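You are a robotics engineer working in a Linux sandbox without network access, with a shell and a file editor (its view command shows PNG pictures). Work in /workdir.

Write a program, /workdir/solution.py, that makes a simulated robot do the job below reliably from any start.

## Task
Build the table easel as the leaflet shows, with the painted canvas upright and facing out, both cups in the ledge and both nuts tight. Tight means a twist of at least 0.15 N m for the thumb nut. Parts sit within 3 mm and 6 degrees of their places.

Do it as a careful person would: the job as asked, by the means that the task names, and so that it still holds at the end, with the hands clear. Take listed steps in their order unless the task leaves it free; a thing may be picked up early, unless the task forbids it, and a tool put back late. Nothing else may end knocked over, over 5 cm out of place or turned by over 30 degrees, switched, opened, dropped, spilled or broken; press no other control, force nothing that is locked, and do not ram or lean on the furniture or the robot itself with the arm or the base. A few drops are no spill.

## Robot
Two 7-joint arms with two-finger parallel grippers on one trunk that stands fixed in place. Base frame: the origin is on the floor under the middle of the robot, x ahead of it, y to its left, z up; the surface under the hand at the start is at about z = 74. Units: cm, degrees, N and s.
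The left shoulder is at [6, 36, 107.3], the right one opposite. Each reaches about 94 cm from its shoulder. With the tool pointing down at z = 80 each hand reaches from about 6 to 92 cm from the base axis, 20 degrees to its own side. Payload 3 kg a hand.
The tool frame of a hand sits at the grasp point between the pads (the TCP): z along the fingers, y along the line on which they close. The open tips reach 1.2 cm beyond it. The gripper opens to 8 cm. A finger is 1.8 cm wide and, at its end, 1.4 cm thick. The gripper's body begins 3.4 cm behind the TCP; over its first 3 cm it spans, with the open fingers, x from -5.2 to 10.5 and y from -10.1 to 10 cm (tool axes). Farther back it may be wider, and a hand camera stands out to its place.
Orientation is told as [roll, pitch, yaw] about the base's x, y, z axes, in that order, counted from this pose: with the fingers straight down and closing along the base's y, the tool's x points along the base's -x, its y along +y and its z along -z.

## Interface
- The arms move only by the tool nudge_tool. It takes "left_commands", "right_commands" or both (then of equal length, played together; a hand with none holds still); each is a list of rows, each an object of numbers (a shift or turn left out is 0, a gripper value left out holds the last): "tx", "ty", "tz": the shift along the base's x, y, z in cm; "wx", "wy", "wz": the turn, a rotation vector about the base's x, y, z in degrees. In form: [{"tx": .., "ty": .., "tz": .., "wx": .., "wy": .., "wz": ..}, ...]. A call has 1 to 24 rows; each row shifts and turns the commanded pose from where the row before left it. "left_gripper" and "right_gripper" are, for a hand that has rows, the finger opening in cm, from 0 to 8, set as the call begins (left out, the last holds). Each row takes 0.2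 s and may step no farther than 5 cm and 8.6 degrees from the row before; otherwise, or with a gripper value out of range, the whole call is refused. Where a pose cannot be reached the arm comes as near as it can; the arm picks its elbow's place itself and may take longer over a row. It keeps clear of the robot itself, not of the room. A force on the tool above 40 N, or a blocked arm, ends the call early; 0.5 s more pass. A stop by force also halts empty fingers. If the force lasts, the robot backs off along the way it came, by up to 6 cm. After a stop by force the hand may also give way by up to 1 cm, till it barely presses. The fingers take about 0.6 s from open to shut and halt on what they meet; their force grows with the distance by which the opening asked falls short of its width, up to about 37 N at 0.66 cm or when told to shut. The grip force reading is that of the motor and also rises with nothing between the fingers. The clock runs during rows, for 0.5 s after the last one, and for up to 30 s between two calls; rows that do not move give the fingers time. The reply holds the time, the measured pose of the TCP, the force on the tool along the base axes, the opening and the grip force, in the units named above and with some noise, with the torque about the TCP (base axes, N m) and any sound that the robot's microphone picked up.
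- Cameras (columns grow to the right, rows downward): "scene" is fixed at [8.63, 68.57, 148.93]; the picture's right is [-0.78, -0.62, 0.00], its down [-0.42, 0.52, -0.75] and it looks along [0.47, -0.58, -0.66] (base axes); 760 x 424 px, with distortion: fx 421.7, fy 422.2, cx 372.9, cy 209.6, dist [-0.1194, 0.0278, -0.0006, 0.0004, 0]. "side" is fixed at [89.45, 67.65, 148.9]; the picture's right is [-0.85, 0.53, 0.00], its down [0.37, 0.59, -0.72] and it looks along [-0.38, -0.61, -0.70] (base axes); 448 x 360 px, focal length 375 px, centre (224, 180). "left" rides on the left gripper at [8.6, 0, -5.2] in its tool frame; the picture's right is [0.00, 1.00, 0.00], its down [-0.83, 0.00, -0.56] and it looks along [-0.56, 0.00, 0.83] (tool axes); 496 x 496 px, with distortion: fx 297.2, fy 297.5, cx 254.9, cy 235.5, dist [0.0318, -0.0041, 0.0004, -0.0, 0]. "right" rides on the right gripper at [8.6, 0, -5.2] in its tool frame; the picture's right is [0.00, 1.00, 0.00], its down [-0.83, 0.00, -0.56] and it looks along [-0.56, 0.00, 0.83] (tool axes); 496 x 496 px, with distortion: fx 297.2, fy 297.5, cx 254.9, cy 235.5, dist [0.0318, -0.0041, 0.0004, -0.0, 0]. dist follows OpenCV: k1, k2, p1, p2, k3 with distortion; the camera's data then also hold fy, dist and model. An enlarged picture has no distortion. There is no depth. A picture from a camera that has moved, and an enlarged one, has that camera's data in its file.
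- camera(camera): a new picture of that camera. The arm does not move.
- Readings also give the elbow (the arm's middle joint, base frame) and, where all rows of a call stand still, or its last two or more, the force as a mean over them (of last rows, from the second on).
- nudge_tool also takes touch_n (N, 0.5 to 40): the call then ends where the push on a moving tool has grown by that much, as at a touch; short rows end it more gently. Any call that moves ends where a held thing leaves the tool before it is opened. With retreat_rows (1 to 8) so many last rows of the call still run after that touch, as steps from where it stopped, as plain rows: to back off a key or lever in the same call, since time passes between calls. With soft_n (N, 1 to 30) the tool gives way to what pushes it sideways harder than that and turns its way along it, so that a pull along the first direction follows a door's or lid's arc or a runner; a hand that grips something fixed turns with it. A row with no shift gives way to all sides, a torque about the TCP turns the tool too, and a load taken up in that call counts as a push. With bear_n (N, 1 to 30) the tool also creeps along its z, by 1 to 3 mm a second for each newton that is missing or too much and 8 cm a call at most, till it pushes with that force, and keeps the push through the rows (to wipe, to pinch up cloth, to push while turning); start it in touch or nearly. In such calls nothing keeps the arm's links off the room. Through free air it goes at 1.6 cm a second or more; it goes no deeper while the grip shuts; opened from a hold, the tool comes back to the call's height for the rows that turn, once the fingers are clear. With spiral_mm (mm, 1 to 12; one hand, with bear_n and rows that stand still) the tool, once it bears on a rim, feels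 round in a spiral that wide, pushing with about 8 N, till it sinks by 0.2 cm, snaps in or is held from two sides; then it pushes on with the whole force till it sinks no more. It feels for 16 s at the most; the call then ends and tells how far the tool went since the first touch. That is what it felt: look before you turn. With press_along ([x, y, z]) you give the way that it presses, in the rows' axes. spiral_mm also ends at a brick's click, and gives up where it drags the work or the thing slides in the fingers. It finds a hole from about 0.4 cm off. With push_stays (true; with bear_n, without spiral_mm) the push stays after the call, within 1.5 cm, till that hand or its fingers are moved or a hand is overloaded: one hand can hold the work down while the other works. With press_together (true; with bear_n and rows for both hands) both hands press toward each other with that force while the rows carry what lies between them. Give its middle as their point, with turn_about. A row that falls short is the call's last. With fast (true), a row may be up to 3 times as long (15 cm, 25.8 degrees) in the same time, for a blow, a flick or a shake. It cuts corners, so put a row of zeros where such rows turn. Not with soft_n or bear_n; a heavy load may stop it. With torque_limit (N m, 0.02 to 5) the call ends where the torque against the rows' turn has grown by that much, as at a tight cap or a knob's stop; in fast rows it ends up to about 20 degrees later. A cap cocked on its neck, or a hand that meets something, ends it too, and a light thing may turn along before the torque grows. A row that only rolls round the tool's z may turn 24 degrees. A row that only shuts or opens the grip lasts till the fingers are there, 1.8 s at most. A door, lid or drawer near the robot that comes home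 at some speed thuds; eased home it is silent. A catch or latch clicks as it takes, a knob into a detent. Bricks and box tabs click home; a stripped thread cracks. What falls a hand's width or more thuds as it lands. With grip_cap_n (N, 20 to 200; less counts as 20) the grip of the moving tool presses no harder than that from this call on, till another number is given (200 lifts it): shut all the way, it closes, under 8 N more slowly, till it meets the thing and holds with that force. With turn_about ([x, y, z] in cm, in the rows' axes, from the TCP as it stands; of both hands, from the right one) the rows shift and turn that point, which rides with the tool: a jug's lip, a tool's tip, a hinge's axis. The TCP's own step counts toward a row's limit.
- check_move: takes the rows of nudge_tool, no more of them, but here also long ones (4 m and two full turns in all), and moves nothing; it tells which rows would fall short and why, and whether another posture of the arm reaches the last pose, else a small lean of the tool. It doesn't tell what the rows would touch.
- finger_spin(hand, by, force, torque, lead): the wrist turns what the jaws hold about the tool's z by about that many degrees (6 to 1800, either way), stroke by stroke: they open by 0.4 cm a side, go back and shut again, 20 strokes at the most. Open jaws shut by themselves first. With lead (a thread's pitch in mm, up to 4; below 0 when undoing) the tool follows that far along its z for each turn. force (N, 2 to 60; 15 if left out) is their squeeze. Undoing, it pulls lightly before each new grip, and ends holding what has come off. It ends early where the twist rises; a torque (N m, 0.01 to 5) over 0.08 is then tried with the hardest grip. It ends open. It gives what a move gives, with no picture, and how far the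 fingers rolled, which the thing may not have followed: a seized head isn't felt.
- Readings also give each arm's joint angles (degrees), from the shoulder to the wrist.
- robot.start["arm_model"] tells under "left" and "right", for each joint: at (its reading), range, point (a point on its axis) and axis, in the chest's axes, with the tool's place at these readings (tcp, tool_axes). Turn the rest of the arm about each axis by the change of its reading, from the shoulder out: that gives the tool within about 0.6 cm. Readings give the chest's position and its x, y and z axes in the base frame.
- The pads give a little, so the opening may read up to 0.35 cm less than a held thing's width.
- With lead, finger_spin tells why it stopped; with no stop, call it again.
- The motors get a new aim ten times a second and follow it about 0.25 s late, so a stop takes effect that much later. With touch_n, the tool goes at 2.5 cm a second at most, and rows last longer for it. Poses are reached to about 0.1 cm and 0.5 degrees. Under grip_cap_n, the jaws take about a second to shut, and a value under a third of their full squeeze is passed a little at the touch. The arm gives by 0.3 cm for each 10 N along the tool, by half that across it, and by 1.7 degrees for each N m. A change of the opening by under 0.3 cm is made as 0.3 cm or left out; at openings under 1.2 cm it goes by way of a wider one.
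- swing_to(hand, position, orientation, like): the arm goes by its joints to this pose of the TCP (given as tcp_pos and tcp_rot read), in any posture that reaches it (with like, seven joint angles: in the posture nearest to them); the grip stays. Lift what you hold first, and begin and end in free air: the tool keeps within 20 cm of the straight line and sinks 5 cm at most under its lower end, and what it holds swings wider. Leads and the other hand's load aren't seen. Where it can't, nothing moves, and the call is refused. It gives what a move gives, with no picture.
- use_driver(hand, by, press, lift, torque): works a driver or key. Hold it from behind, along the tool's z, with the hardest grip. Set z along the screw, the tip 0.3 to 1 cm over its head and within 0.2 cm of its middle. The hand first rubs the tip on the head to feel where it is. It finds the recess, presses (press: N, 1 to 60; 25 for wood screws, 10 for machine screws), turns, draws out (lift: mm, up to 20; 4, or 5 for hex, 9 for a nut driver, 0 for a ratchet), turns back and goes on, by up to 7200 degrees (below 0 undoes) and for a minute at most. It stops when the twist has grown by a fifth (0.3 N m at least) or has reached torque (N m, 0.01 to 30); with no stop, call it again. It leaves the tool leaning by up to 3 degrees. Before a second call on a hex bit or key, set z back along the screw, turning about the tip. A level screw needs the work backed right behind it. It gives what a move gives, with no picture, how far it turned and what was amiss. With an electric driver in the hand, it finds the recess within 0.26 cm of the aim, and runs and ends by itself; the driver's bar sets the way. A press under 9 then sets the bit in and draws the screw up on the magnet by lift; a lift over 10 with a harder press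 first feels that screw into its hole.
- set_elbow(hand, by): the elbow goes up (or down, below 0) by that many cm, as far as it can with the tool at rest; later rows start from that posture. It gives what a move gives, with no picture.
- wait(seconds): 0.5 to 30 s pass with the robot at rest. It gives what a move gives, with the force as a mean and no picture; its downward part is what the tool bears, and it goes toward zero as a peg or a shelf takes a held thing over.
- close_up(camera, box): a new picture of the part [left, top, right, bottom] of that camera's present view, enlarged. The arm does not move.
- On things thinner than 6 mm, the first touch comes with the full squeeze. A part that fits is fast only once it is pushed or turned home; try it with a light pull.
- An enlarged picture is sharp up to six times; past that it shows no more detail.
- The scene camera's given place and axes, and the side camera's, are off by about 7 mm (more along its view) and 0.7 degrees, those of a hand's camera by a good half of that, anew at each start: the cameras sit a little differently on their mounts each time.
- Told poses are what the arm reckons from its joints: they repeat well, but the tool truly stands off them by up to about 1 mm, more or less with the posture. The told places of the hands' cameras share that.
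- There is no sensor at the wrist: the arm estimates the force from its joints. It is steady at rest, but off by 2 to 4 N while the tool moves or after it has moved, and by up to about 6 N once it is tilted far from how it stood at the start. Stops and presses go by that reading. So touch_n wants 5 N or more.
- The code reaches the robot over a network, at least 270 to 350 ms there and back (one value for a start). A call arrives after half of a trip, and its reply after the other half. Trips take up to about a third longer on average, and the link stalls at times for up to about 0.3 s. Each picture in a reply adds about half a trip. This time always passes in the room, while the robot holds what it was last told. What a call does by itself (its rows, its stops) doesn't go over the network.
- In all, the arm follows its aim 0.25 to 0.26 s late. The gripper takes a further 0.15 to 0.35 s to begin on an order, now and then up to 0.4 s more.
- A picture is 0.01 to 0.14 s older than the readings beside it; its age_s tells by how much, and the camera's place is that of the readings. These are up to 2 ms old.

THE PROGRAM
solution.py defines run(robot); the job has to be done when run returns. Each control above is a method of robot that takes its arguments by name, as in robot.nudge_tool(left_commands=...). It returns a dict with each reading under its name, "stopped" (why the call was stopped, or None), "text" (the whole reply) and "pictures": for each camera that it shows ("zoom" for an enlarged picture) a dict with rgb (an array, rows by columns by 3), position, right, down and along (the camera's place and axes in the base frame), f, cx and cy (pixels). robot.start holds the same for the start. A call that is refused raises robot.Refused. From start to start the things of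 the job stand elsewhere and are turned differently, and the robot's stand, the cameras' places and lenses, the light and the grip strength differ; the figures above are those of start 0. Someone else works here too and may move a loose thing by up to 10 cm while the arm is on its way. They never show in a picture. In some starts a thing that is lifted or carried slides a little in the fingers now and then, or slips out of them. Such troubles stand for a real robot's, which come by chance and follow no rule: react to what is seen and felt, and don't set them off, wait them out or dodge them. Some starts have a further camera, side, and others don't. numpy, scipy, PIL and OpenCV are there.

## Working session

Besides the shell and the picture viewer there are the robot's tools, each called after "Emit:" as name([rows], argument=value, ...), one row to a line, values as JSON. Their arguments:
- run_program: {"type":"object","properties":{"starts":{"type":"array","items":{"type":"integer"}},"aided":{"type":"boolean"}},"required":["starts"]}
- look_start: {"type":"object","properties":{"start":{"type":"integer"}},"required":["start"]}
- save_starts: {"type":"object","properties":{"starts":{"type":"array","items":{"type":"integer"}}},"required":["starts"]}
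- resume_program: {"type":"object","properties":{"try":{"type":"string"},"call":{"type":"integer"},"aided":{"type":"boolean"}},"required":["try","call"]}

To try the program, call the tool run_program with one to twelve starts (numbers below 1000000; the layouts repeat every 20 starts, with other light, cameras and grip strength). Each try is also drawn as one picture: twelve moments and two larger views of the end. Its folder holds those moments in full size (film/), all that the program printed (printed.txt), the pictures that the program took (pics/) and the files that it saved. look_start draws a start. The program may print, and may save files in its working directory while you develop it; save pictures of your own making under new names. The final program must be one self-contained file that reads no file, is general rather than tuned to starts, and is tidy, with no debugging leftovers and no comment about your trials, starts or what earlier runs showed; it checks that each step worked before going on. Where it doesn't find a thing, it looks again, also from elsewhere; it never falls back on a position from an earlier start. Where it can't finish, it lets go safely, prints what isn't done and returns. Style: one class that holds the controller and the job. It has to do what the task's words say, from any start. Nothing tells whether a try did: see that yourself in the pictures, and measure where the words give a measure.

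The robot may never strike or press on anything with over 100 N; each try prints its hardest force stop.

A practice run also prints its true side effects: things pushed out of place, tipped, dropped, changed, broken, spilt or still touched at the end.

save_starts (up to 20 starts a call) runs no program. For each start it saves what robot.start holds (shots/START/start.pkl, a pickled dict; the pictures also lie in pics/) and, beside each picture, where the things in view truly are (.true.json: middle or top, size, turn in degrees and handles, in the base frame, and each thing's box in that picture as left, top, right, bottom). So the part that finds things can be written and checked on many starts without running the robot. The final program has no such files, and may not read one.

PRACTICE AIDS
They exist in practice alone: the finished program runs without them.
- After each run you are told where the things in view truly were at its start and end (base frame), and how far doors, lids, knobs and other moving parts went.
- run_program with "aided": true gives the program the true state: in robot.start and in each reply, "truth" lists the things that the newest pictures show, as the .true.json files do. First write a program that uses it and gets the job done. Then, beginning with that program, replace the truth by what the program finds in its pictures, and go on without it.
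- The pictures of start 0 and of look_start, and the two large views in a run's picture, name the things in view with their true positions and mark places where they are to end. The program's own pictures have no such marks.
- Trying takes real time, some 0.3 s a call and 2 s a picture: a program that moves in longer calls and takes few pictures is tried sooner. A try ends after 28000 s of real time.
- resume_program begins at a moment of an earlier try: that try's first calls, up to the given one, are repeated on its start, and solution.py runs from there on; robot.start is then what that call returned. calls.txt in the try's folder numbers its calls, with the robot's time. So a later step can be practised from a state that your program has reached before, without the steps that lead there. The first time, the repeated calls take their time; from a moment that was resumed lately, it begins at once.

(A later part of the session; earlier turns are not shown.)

```bash
cd /workdir && cat src/f_handle.py src/g_job.py
```

```text
    # ------------------------------------------------------------ looking closely

    def viewpoint(self, hand, point, distance, yaw, pitch):
        """The tool's pose that has the point in the clear part of the camera's view."""
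        tool = pose(turn=yaw * Z) @ pose(turn=pitch * Y) @ TOOL_DOWN
        return shifted(tool, point - apply(tool @ self.mount[hand], distance * unit([0, -0.14, 1])))

    def look_at(self, hand, points, distance, yaw=0, pitch=18, without=None):
        """A picture of these points from the reachable viewpoint that is nearest the one asked."""
        bodies, middle = self.obstacles([self.held(hand)], [OTHER[hand]]), points.mean(0)
        screens = [body for body in bodies if body.owner is not without
                   and body.corners[:, 2].max() > points[:, 2].max() + 2]
        options = []
        for turn, lower in itertools.product(range(-180, 180, 30), (0, 16, 32, -16)):
            tool = self.viewpoint(hand, middle, distance, yaw + turn, pitch - lower)
            covered = self.hidden(points, (tool @ self.mount[hand])[:3, 3], screens, 0).mean()
            options.append((abs(turn) / 60 + abs(lower) / 20 + 8 * covered, tool))
        for _, tool in sorted(options, key=lambda option: option[0]):
            if (self.clearance(apply(tool, self.hand_points(8)), bodies) > 2
                    and self.strain(hand, [tool], bodies) < 1.2):
                self.travel(hand, tool, grip=None if self.held(hand) else 8)
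                return self.snap(hand, points, 2)
        raise RuntimeError(f"the {hand} hand has no viewpoint")

    def corners_of(self, thing):
        return apply(self.where(thing), thing.shape.corners)

    def nearest_hand(self, point):
        return min(HANDS, key=lambda hand: length((point - self.arms[hand]["point"][0])[:2]))

    def locate(self, thing, views, slack, axes=np.eye(4), needed=0.4):
        """Corrects the thing's place from pictures, the last of which has to show it there."""
        result = self.fit(thing, views, slack, axes, search=False)
        for enough, widening, gain in ((0.93, 1, 1), (0.75, 4, 1.15)):
            if result.supports[-1] < enough:
                wider = self.fit(thing, views, np.multiply(slack, widening), axes)
                result = wider if wider.found > gain * result.found else result
        if result.supports[-1] < needed:
            raise RuntimeError(f"the {thing.kind} is not where it was expected")
        thing.place = result.place

    def calibrate(self, hand):
        """Measures how the camera sits on the hand, from views of one part from all sides."""
        self.park(OTHER[hand])
        thing = min(self.loose("base") + self.loose("rail"), key=lambda t: (
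            length((t.place[:3, 3] - self.arms[hand]["point"][0])[:2]) - 1.5 * t.shape.size))
        views = [self.look_at(hand, self.corners_of(thing), distance, -SIDE[hand] * yaw, pitch)
                 for distance, yaw, pitch in
                 [(30, -60, 10), (38, 0, 30), (26, 0, -5), (30, 90, 18), (28, 170, 10)]]
        for slack in (0.5, 0.2):
            result = self.fit(thing, views, [slack] * 3 + [2] * 3, calibrate=True)
            if min(result.supports) < 0.45:
                raise RuntimeError(f"the views of the {thing.kind} disagree")
            thing.place = result.place
            self.mount_error[hand] = self.mount_error[hand] @ result.remount
        self.calibrated.add(hand)

    # ------------------------------------------------------------ taking and letting go

    def set_grip(self, hand, opening):
        self.follow(hand, [], grip=opening, rest=6)

    def reach_for(self, hand, thing, hold):
        """Brings the open fingers round a thing, looking at it on the way."""
        views = []
        for back, slack in ((BACK_OFF, 0.5), (3.5, 0.2)):
            goal = self.where(thing) @ hold.frame @ pose(-back * Z)
            if views:
                self.move(hand, goal)
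            else:
                self.travel(hand, goal, grip=hold.width + hold.play)
            views.append(self.snap(hand, self.corners_of(thing), 1.5))
            if thing.carrier in HANDS:
                self.locate(thing, views, [slack / 2] * 3 + [1] * 3, thing.place @ hold.frame)
            else:
                self.locate(thing, views, [slack, slack, 0.15, 1, 1, 8 * slack])
        goal = self.where(thing) @ hold.frame
        self.move(hand, goal @ pose(-1.5 * Z), step=1)
        self.follow(hand, [goal], step=0.4, touch_n=8)
        if length(self.tool(hand)[:3, 3] - goal[:3, 3]) > 0.45:
            raise RuntimeError(f"the fingers met something on their way round the {thing.kind}")

    def take(self, hand, thing, hold):
        """Closes a hand on a thing that lies in the room or is in the other hand."""
        self.reach_for(hand, thing, hold)
        self.set_grip(hand, 0)
        if not -0.55 < self.opening(hand) - hold.width < 0.3:
            self.set_grip(hand, hold.width + hold.play)
            raise RuntimeError(f"the fingers did not close on the {thing.kind}")
        giver = thing.carrier
        self.hand_to(hand, thing)
        self.centre_in_hand(thing, hold)
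        if giver:
            self.let_go(giver)
            self.park(giver)
        else:
            self.move(hand, shifted(self.tool(hand), 4 * Z), step=1.5)
        self.check_hold(hand)

    @staticmethod
    def centre_in_hand(thing, hold):
        """The pads set the part square and midway between them."""
        place = pose(turn=swing(thing.place[:3, :3] @ hold.frame[:3, 1], Y)) @ thing.place
        thing.place = shifted(place, -(place @ hold.frame)[1, 3] * Y)
        thing.width = hold.width

    def check_hold(self, hand):
        """Measures how the part sits in the fingers; it may have slid."""
        thing = self.held(hand)
        if self.opening(hand) < thing.width - 0.6:
            raise RuntimeError(f"the {thing.kind} slipped out of the fingers")
        view = self.snap(hand, self.corners_of(thing))
        self.locate(thing, [view], [0.15, 0.06, 0.15, 0.4, 2, 0.4])

    def let_go(self, hand):
        """Opens the fingers a little and draws them back."""
        self.set_grip(hand, self.opening(hand) + 1.2)
        self.move(hand, self.tool(hand) @ pose(-BACK_OFF * Z), step=2)

    def move(self, hand, goal, step=2.5):
        """A short, straight move through free air."""
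        stopped = self.follow(hand, [goal], step=step)
        if stopped:
            raise RuntimeError(f"the {hand} hand was stopped ({stopped})")

    def set_down(self, hand, place):
        """Lowers the held thing on this place till it touches, and leaves it there."""
        thing = self.held(hand)
        self.travel(hand, shifted(place, 1.5 * Z) @ inverse(thing.place))
        self.check_hold(hand)
        goal = place @ inverse(thing.place)
        self.move(hand, shifted(goal, 0.7 * Z))
        self.follow(hand, [shifted(goal, -0.2 * Z)], step=0.15, touch_n=5)
        self.hand_to(None, thing)
        thing.place = placed_at(thing.place, [*thing.place[:2, 3], place[2, 3]])
        self.let_go(hand)

    def lay_down(self, hand):
        """Gets rid of a held part at a free place on the board, in a stable pose if it can."""
        thing = self.held(hand)
        self.move(hand, shifted(self.tool(hand), 2 * Z))
        held_as, bodies = thing.place, self.obstacles([thing])
        rests = [(held_as @ pose(turn=turn * Z), up)
                 for turn in thing.shape.turns for up in thing.shape.rests]
        rests.sort(key=lambda rest: rest[0][2, :3] @ rest[1])
        for thing.place, up in rests[:2] + [(held_as, self.where(thing)[2, :3])]:
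            places = self.free_places(thing, self.where(thing)[:3, 3], (0, 90, -90, 180), up)
            for place in itertools.islice(places, 40):
                if self.effort(hand, place @ inverse(thing.place), thing.width + 1.2, bodies) < 3:
                    return self.set_down(hand, place)
        raise RuntimeError(f"there is no place to put the {thing.kind} down")

    def carry(self, way):
        """Moves a thing to another place on the board."""
        if not way:
            raise RuntimeError("a part can't be moved to where it is needed")
        self.park(OTHER[way.hand])
        self.take(way.hand, way.thing, way.hold)
        self.set_down(way.hand, way.place)

    # ------------------------------------------------------------ putting a part in its place

    def hover(self, thing, seat, gap):
        """The tool's pose that has the held part this far over the mouth of its seat."""
        return shifted(self.base.place @ seat, (thing.shape.lead + gap) * Z) @ inverse(thing.place)

    def guides(self, kind, seat):
        """What a part has to meet, where that isn't the base itself, and at which points."""
        if kind == "nut":
            return [(new_thing("stud", pose((seat[0, 3], 0, 2.6)), "base"), seat[:3, 3])]
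        if kind in ("ledge", "rail"):
            return [(thing, apply(thing.place, 20 * Z)) for thing in self.things
                    if thing.kind == "upright"]
        return [(thing, apply(seat, x * X)) for thing in self.things if thing.kind == "ledge"
                for x in {"canvas": (-7, 7), "cup": (0,)}.get(kind, ())]

    def find_seat(self, kind, seat, views, slack):
        """Finds the base in the views, and corrects the seat for the play of the parts on it."""
        guides = self.guides(kind, seat)
        result = self.fit(self.base, views, [slack, slack, 0.1, 0.1, 0.1, 4 * slack])
        if result.support > 0.4 and result.found > 20:
            self.base.place = result.place
        elif not guides:
            raise RuntimeError("the base is not where it was expected")
        found = []
        for guide, point in guides:
            lean = 0.4 * (guide.kind != "stud")
            result = self.fit(guide, views, [0.12, 0.12, 0.06, lean, lean, 2 * lean])
            if result.support > 0.35 and result.found > 8:
                found.append((point, apply(result.place @ inverse(guide.place), point)))
        if guides and not found:
            raise RuntimeError(f"the {guides[0][0].kind} is not where it was expected")
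        if len(found) == 2:
            seat = seat @ pose(turn=Z * swing(*np.diff(found, axis=0)[0]))
        return shifted(seat, np.diff(found, axis=1).mean(0)[0]) if found else seat

    def line_up(self, hand, seat):
        """Brings the held part over its seat, with both in the same pictures; returns the seat."""
        thing, views, found = self.held(hand), [], seat
        for (back, aside), slack in zip((*thing.shape.peeks, (0, 0)), (0.3, 0.1, 0.05)):
            goal = self.hover(thing, pose(-aside * Y) @ found, 0.6) @ pose(-back * Z)
            if views:
                self.move(hand, goal)
            else:
                self.travel(hand, goal)
            views.append(self.snap(hand))
            self.check_hold(hand)
            if thing.kind in ("rail", "nut", "cup") and back:
                views += [self.snap(hand, apply(self.base.place, [point]), 2.5)
                          for _, point in self.guides(thing.kind, seat)]
            found = self.find_seat(thing.kind, seat, views, slack)
        self.settle(hand, self.hover(thing, found, 0.4))
        return found

    def shortfall(self, hand, seat):
        """How far the held part is above its seat."""
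        thing = self.held(hand)
        return (self.where(thing) - self.base.place @ seat)[2, 3]

    def lower(self, hand, seat, beyond, force):
        """Lowers the held part to its seat and this far beyond, or till it meets this force."""
        thing, stopped = self.held(hand), None
        while not stopped and self.shortfall(hand, seat) + beyond > 0.12:
            gap = max(self.shortfall(hand, seat) - 3, -beyond)
            goal = self.hover(thing, seat, gap - thing.shape.lead)
            stopped = self.follow(hand, [goal], step=0.3 if gap > 0 else 0.2, touch_n=force)
            if gap <= 0:
                return
            self.check_hold(hand)

    def push_home(self, hand, seat):
        """Puts the part into its seat. Pressing on the ledge's ends would lever it up again."""
        thing = self.held(hand)
        for _ in range(3):
            if thing.kind in ("ledge", "cup"):
                self.lower(hand, seat, -0.05, 6)
            else:
                self.lower(hand, seat, 0.2, 8)
                if self.shortfall(hand, seat) > 0.3:
                    self.follow(hand, [], rest=4, bear_n=12, spiral_mm=4, press_along=DOWNWARD)
                self.follow(hand, [], rest=6, bear_n=15, press_along=DOWNWARD)
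            self.check_hold(hand)
            if self.shortfall(hand, seat) < 0.3:
                return True
        return False

    def fetch(self, kind, seat):
        """Gets a part of this kind into a hand that can seat it; returns that hand and the seat."""
        things = self.loose(kind)
        if not things:
            raise RuntimeError(f"no {kind} was found")
        for _ in range(4):
            known = {}
            way = self.direct_way(things, seat, known) or self.handover_way(things, seat, known)
            if way:
                break
            self.carry(self.staging_way(things, seat, known, self.direct_way)
                       or self.staging_way(things, seat, known, self.handover_way)
                       or self.clearing_way(things))
        else:
            raise RuntimeError(f"there is no way to take the {kind}")
        self.park(OTHER[way.hand])
        self.take(way.hand, way.thing, way.hold)
        if not hasattr(way, "meeting"):
            return way.hand, way.seat
        self.travel(way.hand, way.meeting @ inverse(way.thing.place))
        self.check_hold(way.hand)
        self.take(OTHER[way.hand], way.thing, way.second_hold)
        return OTHER[way.hand], way.seat

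    def start_nut(self, hand, seat):
        """Slips the nut over the stud's tip, down to where the thread takes it."""
        self.lower(hand, seat, -0.65, 6)
        if self.shortfall(hand, seat) > 0.9:
            self.follow(hand, [], rest=4, bear_n=8, spiral_mm=3, press_along=DOWNWARD)
        self.follow(hand, [], rest=4, bear_n=6, press_along=DOWNWARD)
        self.check_hold(hand)
        return self.shortfall(hand, seat) < 0.9

    def spin(self, hand, degrees):
        """Turns the nut between the jaws; returns whether the twist reached the torque."""
        stopped = self.act("finger_spin", hand=hand, by=degrees, lead=1, force=20, torque=NUT_TORQUE)
        return "torque" in (stopped or "")

    def tighten(self, nut):
        """Runs a started nut down till the twist has twice reached the torque."""
        ways = self.ways_to_take(nut, nut.shape.grasps)
        if not ways:
            raise RuntimeError("no hand can reach the nut")
        hand, hold, stops = ways[0].hand, ways[0].hold, 0
        self.park(OTHER[hand])
        self.reach_for(hand, nut, hold)
        for _ in range(10):
            stops += self.spin(hand, 900)
            view = self.snap(hand, self.corners_of(nut))
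            self.locate(nut, [view], [0.15, 0.15, 0.2, 0.5, 0.5, 0.01])
            if stops == 2:
                return self.let_go(hand)
            point = apply(self.where(nut), hold.frame[:3, 3])
            self.settle(hand, frame_of(point, -Z, self.tool(hand)[:3, 0]))
        raise RuntimeError("the nut does not come tight")

    def mount_part(self, kind, seat):
        """Fetches a part, puts it in its seat and lets it go; returns the part."""
        hand, goal = self.fetch(kind, seat)
        thing = self.held(hand)
        for _ in range(3):
            found = self.line_up(hand, goal)
            if (self.start_nut if kind == "nut" else self.push_home)(hand, found):
                break
            self.move(hand, self.hover(thing, found, 2), step=1)
        else:
            raise RuntimeError(f"the {thing.kind} did not go in")
        self.hand_to("base", thing)
        thing.place, thing.seat = thing.place @ inverse(goal) @ seat, seat
        if kind == "nut":
            self.spin(hand, 360)
        self.let_go(hand)
        return thing

    def inspect(self, thing):
        """Checks that a part sits in its seat; one that doesn't counts as loose again."""
        hand = min(HANDS, key=lambda hand: length((self.tool(hand) - self.where(thing))[:3, 3]))
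        views = [self.snap(hand)]
        for yaw in (0, 60, -60, None):
            self.locate(self.base, views, [0.1, 0.1, 0.05, 0.1, 0.1, 1], needed=0)
            thing.place = thing.seat
            self.locate(thing, views, [0.15, 0.15, 0.15, 1, 1, 1], needed=0)
            result = self.fit(thing, views, [0.05, 0.05, 0.05, 0.5, 0.5, 0.5], search=False)
            shift, turn = difference(thing.seat, thing.place)
            if result.support > 0.45 and result.found > 10 and length(shift) < 0.45 and length(turn) < 6:
                thing.place = thing.seat
                return
            if yaw is not None:
                self.park(OTHER[hand])
                views.append(self.look_at(hand, self.corners_of(thing), 28, yaw, 0, thing))
        self.hand_to(None, thing)
        thing.seat = None
        raise RuntimeError(f"the {thing.kind} is not in its seat")

    # ------------------------------------------------------------ the job

    def take_stock(self, views, kinds):
        """Brings the list of loose things up to date from a survey."""
        afresh = not self.board
        if afresh:
            self.find_furniture(views)
        for thing in [thing for kind in kinds for thing in self.loose(kind)]:
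            nearest = self.nearest_views(views, apply(thing.place, thing.shape.middle))
            fit = self.fit(thing, nearest, [0.1, 0.1, 0.05, 0.5, 0.5, 1], search=False)
            if fit.support < 0.4 and fit.expected > 8:
                self.forget(thing)
        for kind in kinds:
            if self.missing(kind) and kind != "cup":
                self.spot_parts(kind, views)
        self.base = next(iter(self.loose("base")), self.base)
        if afresh:
            self.find_cloths(views)
        for kind in ("canvas", "base"):
            if self.missing(kind):
                raise RuntimeError(f"the {kind} was not found")
        if self.loose("canvas") and not self.loose("holder"):
            self.add_thing("holder", self.loose("canvas")[0].place)
        if "cup" in kinds:
            self.spot_cups(views)

    def look_round(self, shift):
        """Surveys the table; the first time, the cameras are measured as well."""
        views = self.survey(shift)
        if len(self.calibrated) < 2:
            self.take_stock(views, ("canvas", "base", "rail"))
            for hand in HANDS:
                if hand not in self.calibrated:
                    self.calibrate(hand)
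            self.things, self.board = [], None
        self.take_stock(views, KINDS)

    def find_parts(self):
        """Looks for the parts from up to three sides; any still hidden may show later."""
        for shift in SURVEY_SHIFTS[:3]:
            if any(self.missing(kind) for kind in KINDS):
                self.look_round(shift)

    def site(self):
        """The base's place for the build: on the board, between the parts, facing the robot."""
        board = self.board.place
        back = np.clip(52 - board[0, 3], -4.5, 4.5)
        return board @ pose((-3, back, BOARD_THICKNESS))

    def position_base(self):
        """Clears the site and puts the base on it."""
        zone = self.bodies([WORK_SPACE], self.site())
        for thing in self.loose("cup") + self.loose("nut"):
            if self.clearance(self.corners_of(thing), zone, 0) < 1:
                self.carry(self.way_to_carry(thing, self.free_places(thing, thing.place[:3, 3])))
        shift, turn = difference(self.base.place, self.site())
        if length(shift) > 1.5 or length(turn) > 4 or abs(shift[2]) > 0.2:
            self.carry(self.way_to_carry(self.base, [self.site()]))
        hand = self.nearest_hand(self.base.place[:3, 3])
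        self.park(OTHER[hand])
        view = self.look_at(hand, self.corners_of(self.base), 32)
        self.locate(self.base, [view], [0.3, 0.3, 0.05, 0.1, 0.1, 2])

    def seated(self, seat):
        return next((thing for thing in self.things if thing.seat is seat), None)

    def do_step(self, kind, seat):
        thing = self.seated(seat) or self.mount_part(kind, seat)
        if kind == "nut":
            self.tighten(thing)
        self.inspect(thing)

    def free_hands(self):
        """Puts down whatever the hands hold, and takes them out of the way."""
        for hand in sorted(HANDS, key=lambda hand: bool(self.held(hand))):
            thing = self.held(hand)
            if thing and self.opening(hand) < thing.width - 0.6:
                self.forget(thing)
            if self.held(hand):
                self.lay_down(hand)
            elif self.clearance(apply(self.tool(hand), self.hand_points(self.opening(hand))),
                                self.obstacles(hands=[OTHER[hand]])) < 1.5:
                self.let_go(hand)
            self.park(hand)

    def persist(self, step, *arguments):
        """Does a step; after any trouble, looks over the table afresh and tries it again."""
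        for shift in [None, *SURVEY_SHIFTS[::-1]]:
            try:
                if shift:
                    self.free_hands()
                    self.look_round(shift)
                return step(*arguments)
            except RuntimeError as trouble:
                print(f"Trouble: {trouble}.")
        raise RuntimeError("too many tries")
```

```bash
cd /workdir && cat src/c_vision.py src/d_find.py
```

```text
    # ------------------------------------------------------------ pictures

    @staticmethod
    def told_camera(picture):
        return frame_of(picture["position"], picture["along"], picture["right"])

    @staticmethod
    def white_balance(rgb):
        """Gains that give the green table top the same colour in any light."""
        red, green, blue = np.moveaxis(rgb + 1.0, 2, 0)
        table = rgb[(green * green > 1.16 * red * blue) & (green > 1.03 * red)]
        return TABLE_COLOUR / np.median(table, axis=0) if len(table) > 2000 else np.ones(3)

    def camera(self, view):
        return view.told @ self.mount_error[view.hand]

    @staticmethod
    def project(lens, local):
        """Pixels of points that are given in the camera's frame."""
        return local[..., :2] / np.maximum(local[..., 2:], 0.5) * lens["f"] + [lens["cx"], lens["cy"]]

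    def snap(self, hand, points=None, margin=1.0):
        """A picture from a hand's camera, enlarged to these points if any are given."""
        lens = self.lens[hand]
        size = np.array(lens["rgb"].shape[1::-1])
        low, high = np.zeros(2), size
        if points is not None:
            camera = self.tool(hand) @ self.mount[hand] @ self.mount_error[hand]
            local = apply(inverse(camera), points)
            pixels = np.clip(self.project(lens, local), 0, size)
            side = np.ptp(pixels, axis=0).max() + 2 * margin * lens["f"] / np.median(length(local))
            side = np.clip(side, size.min() / 5, size.min())
            low = np.clip((pixels.min(0) + pixels.max(0) - side) / 2, 0, size - side)
            high = low + side
        box = [int(value) for value in (*low, *high)]
        view = self.view_of(hand, self.robot.close_up(camera=hand, box=box)["pictures"]["zoom"])
        self.bias[hand] = self.bias[hand] @ inverse(self.tool(hand)) @ view.frames[hand]
        return view

    def view_of(self, hand, picture):
        """A picture with its edges and colours, and what stood in view when it was taken."""
        rgb = cv2.GaussianBlur(np.float32(picture["rgb"] * self.gains[hand]), (0, 0), 0.9)
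        red, green, blue = np.moveaxis(rgb + 1, 2, 0)
        channels = np.dstack([rgb.mean(2), 0.8 * (red - blue), 0.8 * (green - (red + blue) / 2)])
        told = self.told_camera(picture)
        frames = {carrier: self.tool(carrier) for carrier in HANDS}
        frames[hand] = told @ inverse(self.mount[hand])
        view = Record(
            hand=hand, lens=picture, told=told, frames=frames, brightness=channels[..., 0],
            slopes=[cv2.Sobel(channels, -1, dx, 1 - dx, scale=1 / 8) for dx in (1, 0)],
            warmth=np.log(red / blue), greenness=np.log(green * green / (red * blue)) / 2,
            hands=self.bodies(gripper_solids(self.opening(hand))[:-1], frames[hand])
            + self.bodies(gripper_solids(self.opening(OTHER[hand])), frames[OTHER[hand]]))
        view.green = (view.greenness > 0.09) & (green > 1.04 * red)
        view.warm = (view.warmth > 0.32) & (red > 1.02 * green)
        return view

    def blockers(self, view, without=None):
        """What may hide something in this view."""
        bodies = list(view.hands)
        for thing in self.things:
            if thing is not without and thing is not self.board:
                bodies += self.bodies(thing.shape.solids, self.frame(thing.carrier, view) @ thing.place)
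        return bodies

    @staticmethod
    def hidden(points, eye, bodies, margin):
        """Which points have a body, grown by the margin, between them and the eye."""
        result = np.zeros(len(points), bool)
        rays = eye - points
        for body in bodies:
            share = np.clip(((body.middle - points) * rays).sum(1) / (rays * rays).sum(1), 0, 1)
            near = length(points + rays * share[:, None] - body.middle) < body.radius + 0.5
            if near.any():
                rate = rays[near] @ body.planes[:, :3].T + 1e-9
                cross = (margin - points[near] @ body.planes[:, :3].T - body.planes[:, 3]) / rate
                result[near] |= (np.where(rate < 0, cross, 0).max(1).clip(0)
                                 < np.where(rate > 0, cross, 1).min(1).clip(None, 1))
        return result

    # ------------------------------------------------------------ fitting a model to pictures

    def edge_points(self, model, place, view, camera, blockers):
        """The model's edge points that show in a view, and how each moves across its edge."""
        eye = camera[:3, 3]
        facing = (model.normals * unit(apply(inverse(place), eye) - model.points)[:, None]).sum(2)
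        outline = (facing.max(1) > 0) & (facing.min(1) <= 0)
        keep = np.flatnonzero(outline | (model.sharp & (facing.min(1) > 0) & (facing.max(1) > 0.15)))
        points = apply(place, model.points[keep])
        local = apply(inverse(camera), points)
        pixels = self.project(view.lens, local)
        ahead = apply(inverse(camera) @ place, model.points[keep] + 0.01 * model.along[keep])
        along = (self.project(view.lens, ahead) - pixels) * local[:, 2:] / view.lens["f"] / 0.01
        seen = ((pixels > 4) & (pixels < np.array(view.warm.shape[::-1]) - 5)).all(1)
        seen &= (local[:, 2] > 2) & (length(along) > 0.25)
        seen &= ~self.hidden(points, eye, self.bodies(model.solids, place), -0.02)
        seen[seen] = ~self.hidden(points[seen], eye, blockers, 0.1)
        across, local = unit(along[seen])[:, ::-1] * [1, -1], local[seen]
        rate = np.column_stack([across, -(across * local[:, :2]).sum(1) / local[:, 2]])
        edge = model.edge[keep[seen]]
        return Record(points=points[seen], pixels=pixels[seen], across=across,
                      rate=rate * view.lens["f"] / local[:, 2:] @ camera[:3, :3].T,
                      scale=view.lens["f"] / local[:, 2], index=keep[seen],
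                      weight=np.minimum(1, 4 / np.bincount(edge)[edge]) ** 0.5)

    @staticmethod
    def edge_profiles(view, marks, reach, colour):
        """How strong an edge the picture has at each pixel step across the model's edges."""
        across = marks.across[:, None]
        along = across[..., ::-1] * [1, -1]
        spots = marks.pixels[:, None] + np.arange(-reach, reach + 1)[:, None] * across

        def sample(image, offset):
            return cv2.remap(image, (spots + offset).astype(np.float32), None, cv2.INTER_LINEAR)

        dx, dy = (sum(sample(s, k * along) for k in (-2, 0, 2)) / 3 for s in view.slopes)
        strength = length(dx * across[..., :1] + dy * across[..., 1:])
        strength -= 1.2 * length(dx * along[..., :1] + dy * along[..., 1:])
        if colour == "warm":
            warm = view.warm.astype(np.float32)
            strength *= np.maximum(sample(warm, 3 * across), sample(warm, -3 * across))
        return strength.clip(0)

    @staticmethod
    def motion_rates(marks, frame):
        """Pixels that each edge point moves per cm and per degree along a frame's axes."""
        spin = np.radians(np.cross(marks.points - frame[:3, 3], marks.rate))
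        return np.hstack([marks.rate @ frame[:3, :3], spin @ frame[:3, :3]])

    def best_alignment(self, profiles, rates, weights, middle):
        """The change, in standard deviations, that puts most edge points on edges."""
        reach = profiles.shape[1] // 2
        response = profiles / (profiles + 4)
        rows = np.arange(len(profiles))[:, None]
        mean, spread = np.zeros(len(middle)), np.eye(len(middle))
        for width in np.geomspace(max(reach / 8, 1.5), 1, 6):
            wide = ndimage.maximum_filter1d(response, 2 * int(width) + 1, axis=1)
            wide = (ndimage.gaussian_filter1d(wide, width, axis=1) + response / 3) * weights[:, None]
            trials = self.random.multivariate_normal(mean, spread, 700, method="cholesky")
            trials[0], trials[1] = mean, 0
            columns = np.clip(np.rint(rates @ trials.T).astype(int) + reach, 0, 2 * reach)
            scores = wide[rows, columns].sum(0) / weights.sum()
            best = trials[np.argsort(0.003 * ((trials - middle) ** 2).sum(1) - scores)[:25]]
            mean, spread = best[:8].mean(0), 1.3 * np.cov(best.T) + 0.04 * spread
        return best[0]

    @staticmethod
    def nearest_edges(profiles):
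        """Offset and strength of the edge that lies nearest the middle of each profile."""
        steps = np.arange(1, profiles.shape[1] - 1) - profiles.shape[1] // 2
        before, here, after = profiles[:, :-2], profiles[:, 1:-1], profiles[:, 2:]
        merit = np.where((here >= before) & (here > after), here, 0) * np.exp(-steps ** 2 / 8)
        pick = (np.arange(len(profiles)), merit.argmax(1))
        bend = np.minimum(before[pick] - 2 * here[pick] + after[pick], -1e-6)
        offset = steps[pick[1]] + np.clip((before[pick] - after[pick]) / bend / 2, -1, 1)
        return offset, here[pick] * (merit[pick] > 0)

    def fit(self, thing, views, slack, axes=np.eye(4), search=True, calibrate=False):
        """The thing's place that agrees best with the edges in the views.

        slack: how far off it may be, in cm and degrees along the axes. With calibrate, the
        camera's mount is fitted too. The result's support is the share of the edges found.
        """
        model = thing.shape
        pivot = axes if thing.carrier in HANDS else placed_at(axes, apply(thing.place, model.middle))
        blockers = [self.blockers(view, thing) for view in views]
        slack = np.r_[slack, [0.4] * 6 * calibrate, [0.04] * 3 * len(views)]
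        state, searches = np.zeros(len(slack)), 2 * search
        for step in range(searches + 5):
            change = state * slack
            place = pivot @ pose(change[:3], change[3:6]) @ inverse(pivot) @ thing.place
            remount = pose(change[6:9], change[9:12]) if calibrate else np.eye(4)
            marks, rates = [], []
            for number, view in enumerate(views):
                wobble = slice(len(slack) - 3 * number - 3, len(slack) - 3 * number)
                camera = shifted(self.camera(view) @ remount, change[wobble] * (len(views) > 2))
                frame = self.frame(thing.carrier, view)
                marks.append(self.edge_points(model, frame @ place, view, camera, blockers[number]))
                rate = np.zeros((len(marks[-1].points), len(slack)))
                rate[:, :6] = self.motion_rates(marks[-1], frame @ pivot)
                if calibrate:
                    rate[:, 6:12] = -self.motion_rates(marks[-1], camera)
                rate[:, wobble] = -marks[-1].rate * (len(views) > 2)
                rates.append(rate * slack)
            rates = np.concatenate(rates)
            if len(rates) < 8:
                return Record(place=thing.place, support=0, supports=[0] * len(views), found=0,
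                              expected=0)
            narrow = 0.3 ** step
            reach = int(np.clip(2.5 * narrow * np.median(length(rates)), 6, 90))
            profiles = np.concatenate([
                self.edge_profiles(view, mark, reach if step < searches else 5, model.colour)
                for view, mark in zip(views, marks) if len(mark.points)])
            weights = np.concatenate([mark.weight for mark in marks])
            if step < searches:
                free = 12 if calibrate else 6
                state[:free] += narrow * self.best_alignment(
                    profiles, narrow * rates[:, :free], weights, -state[:free] / narrow * (step == 0))
                continue
            offsets, strengths = self.nearest_edges(profiles)
            tolerance = 0.6 + 0.008 * np.concatenate([mark.scale for mark in marks])
            trust = weights * strengths / (strengths + 5) / (0.6 * tolerance) ** 2
            update = np.zeros(len(state))
            for _ in range(4):
                misses = (offsets - rates @ update) / tolerance
                heavy = rates.T * (trust / (1 + misses ** 2) ** 1.5)
                normal = heavy @ rates + np.eye(len(state))
                update = np.linalg.solve(normal, heavy @ offsets - state)
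            state += update
        found = weights * (np.abs(misses) < 1.3) * np.minimum(1, strengths / 2.5)
        cuts = np.cumsum([len(mark.points) for mark in marks])[:-1]
        return Record(place=place, remount=remount, found=found.sum(), expected=weights.sum(), marks=marks,
                      support=found.sum() / weights.sum(),
                      doubt=np.sqrt(np.diag(np.linalg.inv(normal)))[:6] * slack[:6],
                      supports=[part.sum() / max(whole.sum(), 4) for part, whole in
                                zip(np.split(found, cuts), np.split(weights, cuts))])

    # ------------------------------------------------------------ finding the parts

    def survey(self, shift=(0, 0, 0)):
        """Pictures of the whole table from above."""
        views = []
        for hand in HANDS:
            if not self.held(hand):
                self.park(OTHER[hand])
                for spot in SURVEY_SPOTS[hand]:
                    camera = pose(turn=18 * Y) @ TOOL_DOWN @ self.mount[hand]
                    tool = placed_at(camera, np.add(spot, shift)) @ inverse(self.mount[hand])
                    while self.strain(hand, [tool]) > 0.3 and tool[0, 3] > 50:
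                        tool = shifted(tool, -2 * X)
                    self.travel(hand, tool, grip=8)
                    views.append(self.snap(hand))
        return views

    def plans(self, views, layer, height, masked=True):
        """Each view's layer laid on the table's grid at a height; NaN where it is hidden."""
        result = []
        for view in views:
            to_camera = inverse(self.camera(view))
            covered = np.zeros(view.warm.shape, np.uint8)
            for body in self.blockers(view) if masked else view.hands:
                local = apply(to_camera, body.corners)
                if local[:, 2].min() > 1:
                    outline = cv2.convexHull(self.project(view.lens, local).astype(np.int32))
                    cv2.fillConvexPoly(covered, outline, 1)
            image = np.where(cv2.dilate(covered, np.ones((7, 7))), np.nan, layer(view))
            pixels = self.project(view.lens, apply(to_camera, CELLS + height * Z)).astype(np.float32)
            result.append(cv2.remap(image.astype(np.float32), pixels, None, cv2.INTER_LINEAR,
                                    borderValue=np.nan))
        return np.array(result)

    @staticmethod
    def merged(plans, unseen=0.2):
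        count = np.isfinite(plans).sum(0)
        return np.where(count, np.nansum(plans, 0) / np.maximum(count, 1), unseen).astype(np.float32)

    @staticmethod
    def stencil(solids, frame, border):
        """Weights that add up a plan inside these solids' outline and subtract it just outside."""
        outlines = [apply(frame, body.corners)[:, 1::-1] / CELL for body in solids]
        half = int(max(np.abs(outline).max() for outline in outlines) + border / CELL + 3)
        inside = np.zeros((2 * half + 1,) * 2, np.uint8)
        for outline in outlines:
            fine = np.rint((outline + half) * 16).astype(np.int32)
            cv2.fillConvexPoly(inside, cv2.convexHull(fine), 1, shift=4)
        distance = cv2.distanceTransform(1 - inside, cv2.DIST_L2, 3) * CELL
        ring = (distance > 0.2) & (distance < border)
        return (inside / inside.sum() - ring / ring.sum()).astype(np.float32)

    @staticmethod
    def peaks(score, count, gap):
        """The places and values of a plan's highest hills."""
        tops = np.argwhere((score == cv2.dilate(score, np.ones((int(gap / CELL) | 1,) * 2)))
                           & (score > score.max() / 10))
        tops = tops[np.argsort(-score[tuple(tops.T)])[:count]]
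        return [(CELLS[i, j], score[i, j]) for i, j in tops]

    @staticmethod
    def resting(model, up, yaw, spot=(0, 0, 0)):
        """The part's pose with this axis up, its middle over the spot and its foot at it."""
        frame = pose(turn=yaw * Z) @ pose(turn=180 * X if up[2] < -0.9 else swing(up, Z))
        middle, foot = apply(frame, model.middle), apply(frame, model.corners)[:, 2].min()
        return shifted(frame, np.subtract(spot, [*middle[:2], foot]))

    def matches(self, model, up, plan, allowed, border=1.0, yaws=None, count=4):
        """The best places for the part's outline in a plan, each with its score."""
        if yaws is None:
            yaws = np.linspace(0, 360, 2 * int(12 + 2 * model.size), endpoint=False)
        found = []
        for yaw in yaws:
            kernel = self.stencil(model.solids, self.resting(model, up, yaw), border)
            score = cv2.filter2D(plan, -1, kernel, borderType=cv2.BORDER_REPLICATE) * allowed
            found += [(value, yaw, spot) for spot, value in self.peaks(score, count, 3)]
        chosen = []
        for value, yaw, spot in sorted(found, key=lambda match: -match[0]):
            if len(chosen) < count and value > 0.3 and not any(
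                    length(spot - s) < 2 and abs((yaw - y + 180) % 360 - 180) < 25 + 400 * (
                        len(model.turns) > 4) for _, y, s in chosen):
                chosen.append((value, yaw, spot))
        return chosen

    def nearest_views(self, views, point, count=3):
        def offside(view):
            pixel = self.project(view.lens, apply(inverse(self.camera(view)), point))
            return length(pixel - np.array(view.warm.shape[::-1]) * [0.5, 0.4])
        return sorted(views, key=offside)[:count]

    def fit_guess(self, kind, place, views):
        """Fits a part from a guessed place; it lies level unless it crosses the board's edge."""
        trial = new_thing(kind, place)
        levels = {self.surface_under(point) for point in apply(place, trial.shape.corners)}
        slack = [0.4, 0.4, 0.04, 0.1, 0.1, 3] if len(levels) == 1 else [0.4, 0.4, 0.3, 4, 4, 3]
        return self.fit(trial, self.nearest_views(views, apply(place, trial.shape.middle)), slack)

    def find_furniture(self, views):
        """Finds the table's green top, the parts board on it and the leaflet behind that."""
        green = self.merged(self.plans(views, lambda view: view.green, TABLE_TOP), 0)
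        patches = ndimage.label(ndimage.binary_opening(green > 0.6, iterations=3))[0]
        large = (np.bincount(patches.ravel()) * CELL ** 2 > 100)[patches] & (patches > 0)
        if not large.any():
            raise RuntimeError("the table is not in view")
        self.table = cv2.fillConvexPoly(np.zeros(GRID_SIZE, np.uint8), cv2.convexHull(
            np.argwhere(large)[:, ::-1].astype(np.int32)), 1)
        found = self.matches(SHAPES["board"], Z, 1 - green, self.table, 3, range(-120, -59))
        if not found:
            raise RuntimeError("the parts board is not in view")
        _, yaw, spot = found[0]
        self.board = self.add_thing("board", pose(spot + TABLE_TOP * Z, yaw * Z))
        self.locate(self.board, self.nearest_views(views, self.board.place[:3, 3], 6),
                    [0.7, 0.7, 0.02, 0.01, 0.01, 0.7], needed=0)
        white = self.merged(self.plans(views, self.whiteness, TABLE_TOP), 0)
        foot = Record(solids=[prism(rectangle(0, 0, 42, 6), 0, 1)], middle=np.zeros(3), turns=[0],
                      corners=np.zeros((1, 3)))
        found = self.matches(foot, Z, 1 - green + white, self.table, 3, range(-120, -59, 2))
        for _, yaw, spot in found:
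            if apply(inverse(self.board.place), spot)[1] > 18:
                self.add_thing("leaflet", pose(spot + TABLE_TOP * Z, yaw * Z) @ pose(-3 * Y))
                break

    @staticmethod
    def whiteness(view):
        return ((view.brightness > 160) | (view.warmth > 0.08)) & ~view.warm & ~view.green

    def find_cloths(self, views):
        """Adds the bulky things that lie on the table beside the board."""
        green = self.merged(self.plans(views, lambda view: view.green, TABLE_TOP), 1)
        covered = np.uint8((green < 0.3) & ~self.near_board(1)) * self.table
        disc = cv2.getStructuringElement(cv2.MORPH_ELLIPSE, (int(8 / CELL),) * 2)
        patches, count = ndimage.label(cv2.morphologyEx(covered, cv2.MORPH_OPEN, disc))
        for number in range(1, count + 1):
            outline = cv2.boxPoints(cv2.minAreaRect(np.float32(CELLS[patches == number, :2])))
            self.add_thing("cloth", pose(TABLE_TOP * Z), shape([prism(outline, 0, 4.5, (0, 1))]))

    def near_board(self, margin):
        """The cells of the table's grid that lie within a margin round the board."""
        local = np.abs(apply(inverse(self.board.place), CELLS))
        return (local[..., 0] < 41 + margin) & (local[..., 1] < 15 + margin)

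    def missing(self, kind):
        return SHAPES[kind].count - sum(thing.kind == kind for thing in self.things)

    def spot_parts(self, kind, views):
        """Adds the parts of this kind that the survey shows and that aren't known yet."""
        model, guesses, count = SHAPES[kind], [], 3 + 2 * self.missing(kind)
        allowed, yaws = cv2.dilate(self.table, np.ones((9, 9))), [0] if kind == "nut" else None
        for up in model.rests:
            top = TABLE_TOP + BOARD_THICKNESS + np.ptp(model.corners @ up)
            if kind == "canvas":
                plan = self.merged(self.plans(views, self.whiteness, top)) ** 2
                allowed, yaws = self.near_board(10), range(0, 180, 3)
            else:
                plan = self.merged(self.plans(views, lambda view: view.warm, top - 0.3))
            for value, yaw, spot in self.matches(model, up, plan, allowed, yaws=yaws, count=count):
                guesses.append((value, self.resting(model, up, yaw,
                                                    spot + self.surface_under(spot) * Z)))
        fits = []
        for value, place in sorted(guesses, key=lambda guess: -guess[0])[:count + 2]:
            fit = self.fit_guess(kind, place, views)
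            fits.append((value * fit.support * min(1, fit.found / 15), fit))
        for _, fit in sorted(fits, key=lambda rated: -rated[0]):
            if self.missing(kind) and fit.support > 0.45 and self.is_vacant(model, fit.place):
                self.add_thing(kind, self.facing_out(fit.place, views) if kind == "canvas"
                               else fit.place)

    def facing_out(self, place, views):
        """The canvas's pose with the more colourful of its faces as the front."""
        def colourfulness(frame):
            points = apply(frame, [(x, -0.8, z) for x in range(-5, 6) for z in range(2, 13)])
            for view in sorted(views, key=lambda view: (inverse(frame) @ view.told)[1, 3]):
                eye = self.camera(view)[:3, 3]
                pixels = self.project(view.lens, apply(inverse(self.camera(view)), points))
                seen = ((pixels > 0) & (pixels < view.warm.shape[::-1])).all(1)
                seen &= ~self.hidden(points, eye, self.blockers(view), 0.3)
                if seen.mean() > 0.6 and unit(eye - points[0]) @ frame[:3, 1] < -0.2:
                    columns, rows = pixels[seen].astype(int).T
                    return view.greenness[rows, columns].std()
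            return 0.05

        return max((place, place @ HALF_TURN), key=colourfulness)

    def is_vacant(self, model, place):
        """Whether the part could be at this place without lying inside another one."""
        core = apply(place, (model.corners + 2 * model.middle) / 3)
        return self.clearance(core, self.obstacles([self.board]), 0) > -0.1

    def glints(self, views):
        """Places where something small and grey, such as a steel cup, stands out on the table."""
        def corners(view):
            strength = cv2.cornerMinEigenVal(view.brightness / np.median(view.brightness), 5)
            return np.sqrt(strength.clip(0)) * (1 - cv2.dilate(np.uint8(view.warm), np.ones((9, 9))))

        plans = self.plans(views, corners, TABLE_TOP + 2.7)
        seen = np.isfinite(plans)
        blurred = np.array([cv2.GaussianBlur(plan, (0, 0), 1 / CELL) for plan in np.nan_to_num(plans)])
        score = np.exp(self.merged(np.where(seen, np.log(blurred + 1e-3), np.nan), -7))
        score -= cv2.medianBlur(cv2.resize(score, None, fx=0.2, fy=0.2), 5).repeat(5, 0).repeat(5, 1) * 2
        spots = self.peaks(score * cv2.dilate(self.table, np.ones((13, 13))), 8, 5)
        return [spot + self.surface_under(spot) * Z for spot, _ in spots]

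    def spot_cups(self, views):
        """Takes a close look at each glint, till both cups are known."""
        for spot in self.glints(views):
            room = self.clearance(np.array([spot + 1.6 * Z]), self.obstacles([self.board]), 0)
            if self.missing("cup") and room > 0.5:
                self.examine_glint(spot)

    def examine_glint(self, spot):
        """Adds a cup if one stands or lies at this spot."""
        hand, model = self.nearest_hand(spot), SHAPES["cup"]
        around = apply(pose(spot), prism(rectangle(0, 0, 4.4, 4.4), 0, 3.6).corners)
        self.park(OTHER[hand])
        views = [self.look_at(hand, around, 22)]
        lean = 0.5 if len({self.surface_under(point) for point in around}) == 1 else 12
        fits = [self.fit(new_thing("cup", self.resting(model, up, yaw, spot)), views,
                         [0.8, 0.8, 0.1 + lean / 30, lean, lean, 8])
                for up, yaw in [(Z, 0)] + [(X, yaw) for yaw in range(0, 180, 20)]]
        fit = max(fits, key=lambda fit: fit.support * min(1, fit.found / 30))
        if fit.support < 0.55:
            return
        axis = fit.place[:3, 2] * np.sign(fit.place[0, 2])
        yaw = np.degrees(np.arctan2(axis[1], axis[0])) * (abs(axis[2]) < 0.7)
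        for turn in (0, 180, 60):
            views.append(self.look_at(hand, around, 22, yaw + turn, -15))
            fit = self.fit(new_thing("cup", fit.place), views, [0.3, 0.3, 0.3, lean, lean, 3])
            sight = unit(self.camera(views[-1])[:3, 3] - apply(fit.place, model.middle))
            place = fit.place if sight @ fit.place[:3, 2] > 0 else fit.place @ CUP_FLIP
            if fit.support < 0.5 or not self.is_vacant(model, place):
                return
            if sight @ place[:3, 2] > 0.35:
                place = place if self.is_mouth(place, views[-1]) else place @ CUP_FLIP
                self.add_thing("cup", frame_of(place[:3, 3], place[:3, 2], Z + X / 1000))
                return

    def is_mouth(self, place, view):
        """Whether the cup's upper end is dark and uneven; its bottom is an even mirror."""
        disc = [(x, y, 3.4) for radius in (0.4, 0.8, 1.15) for x, y in circle(0, 0, radius)]
        pixels = self.project(view.lens, apply(inverse(self.camera(view)) @ place, disc))
        values = ndimage.map_coordinates(view.brightness, pixels.T[::-1], order=1) + 5
        return np.log(values).std() * np.median(view.brightness) / values.mean() > 0.24
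```

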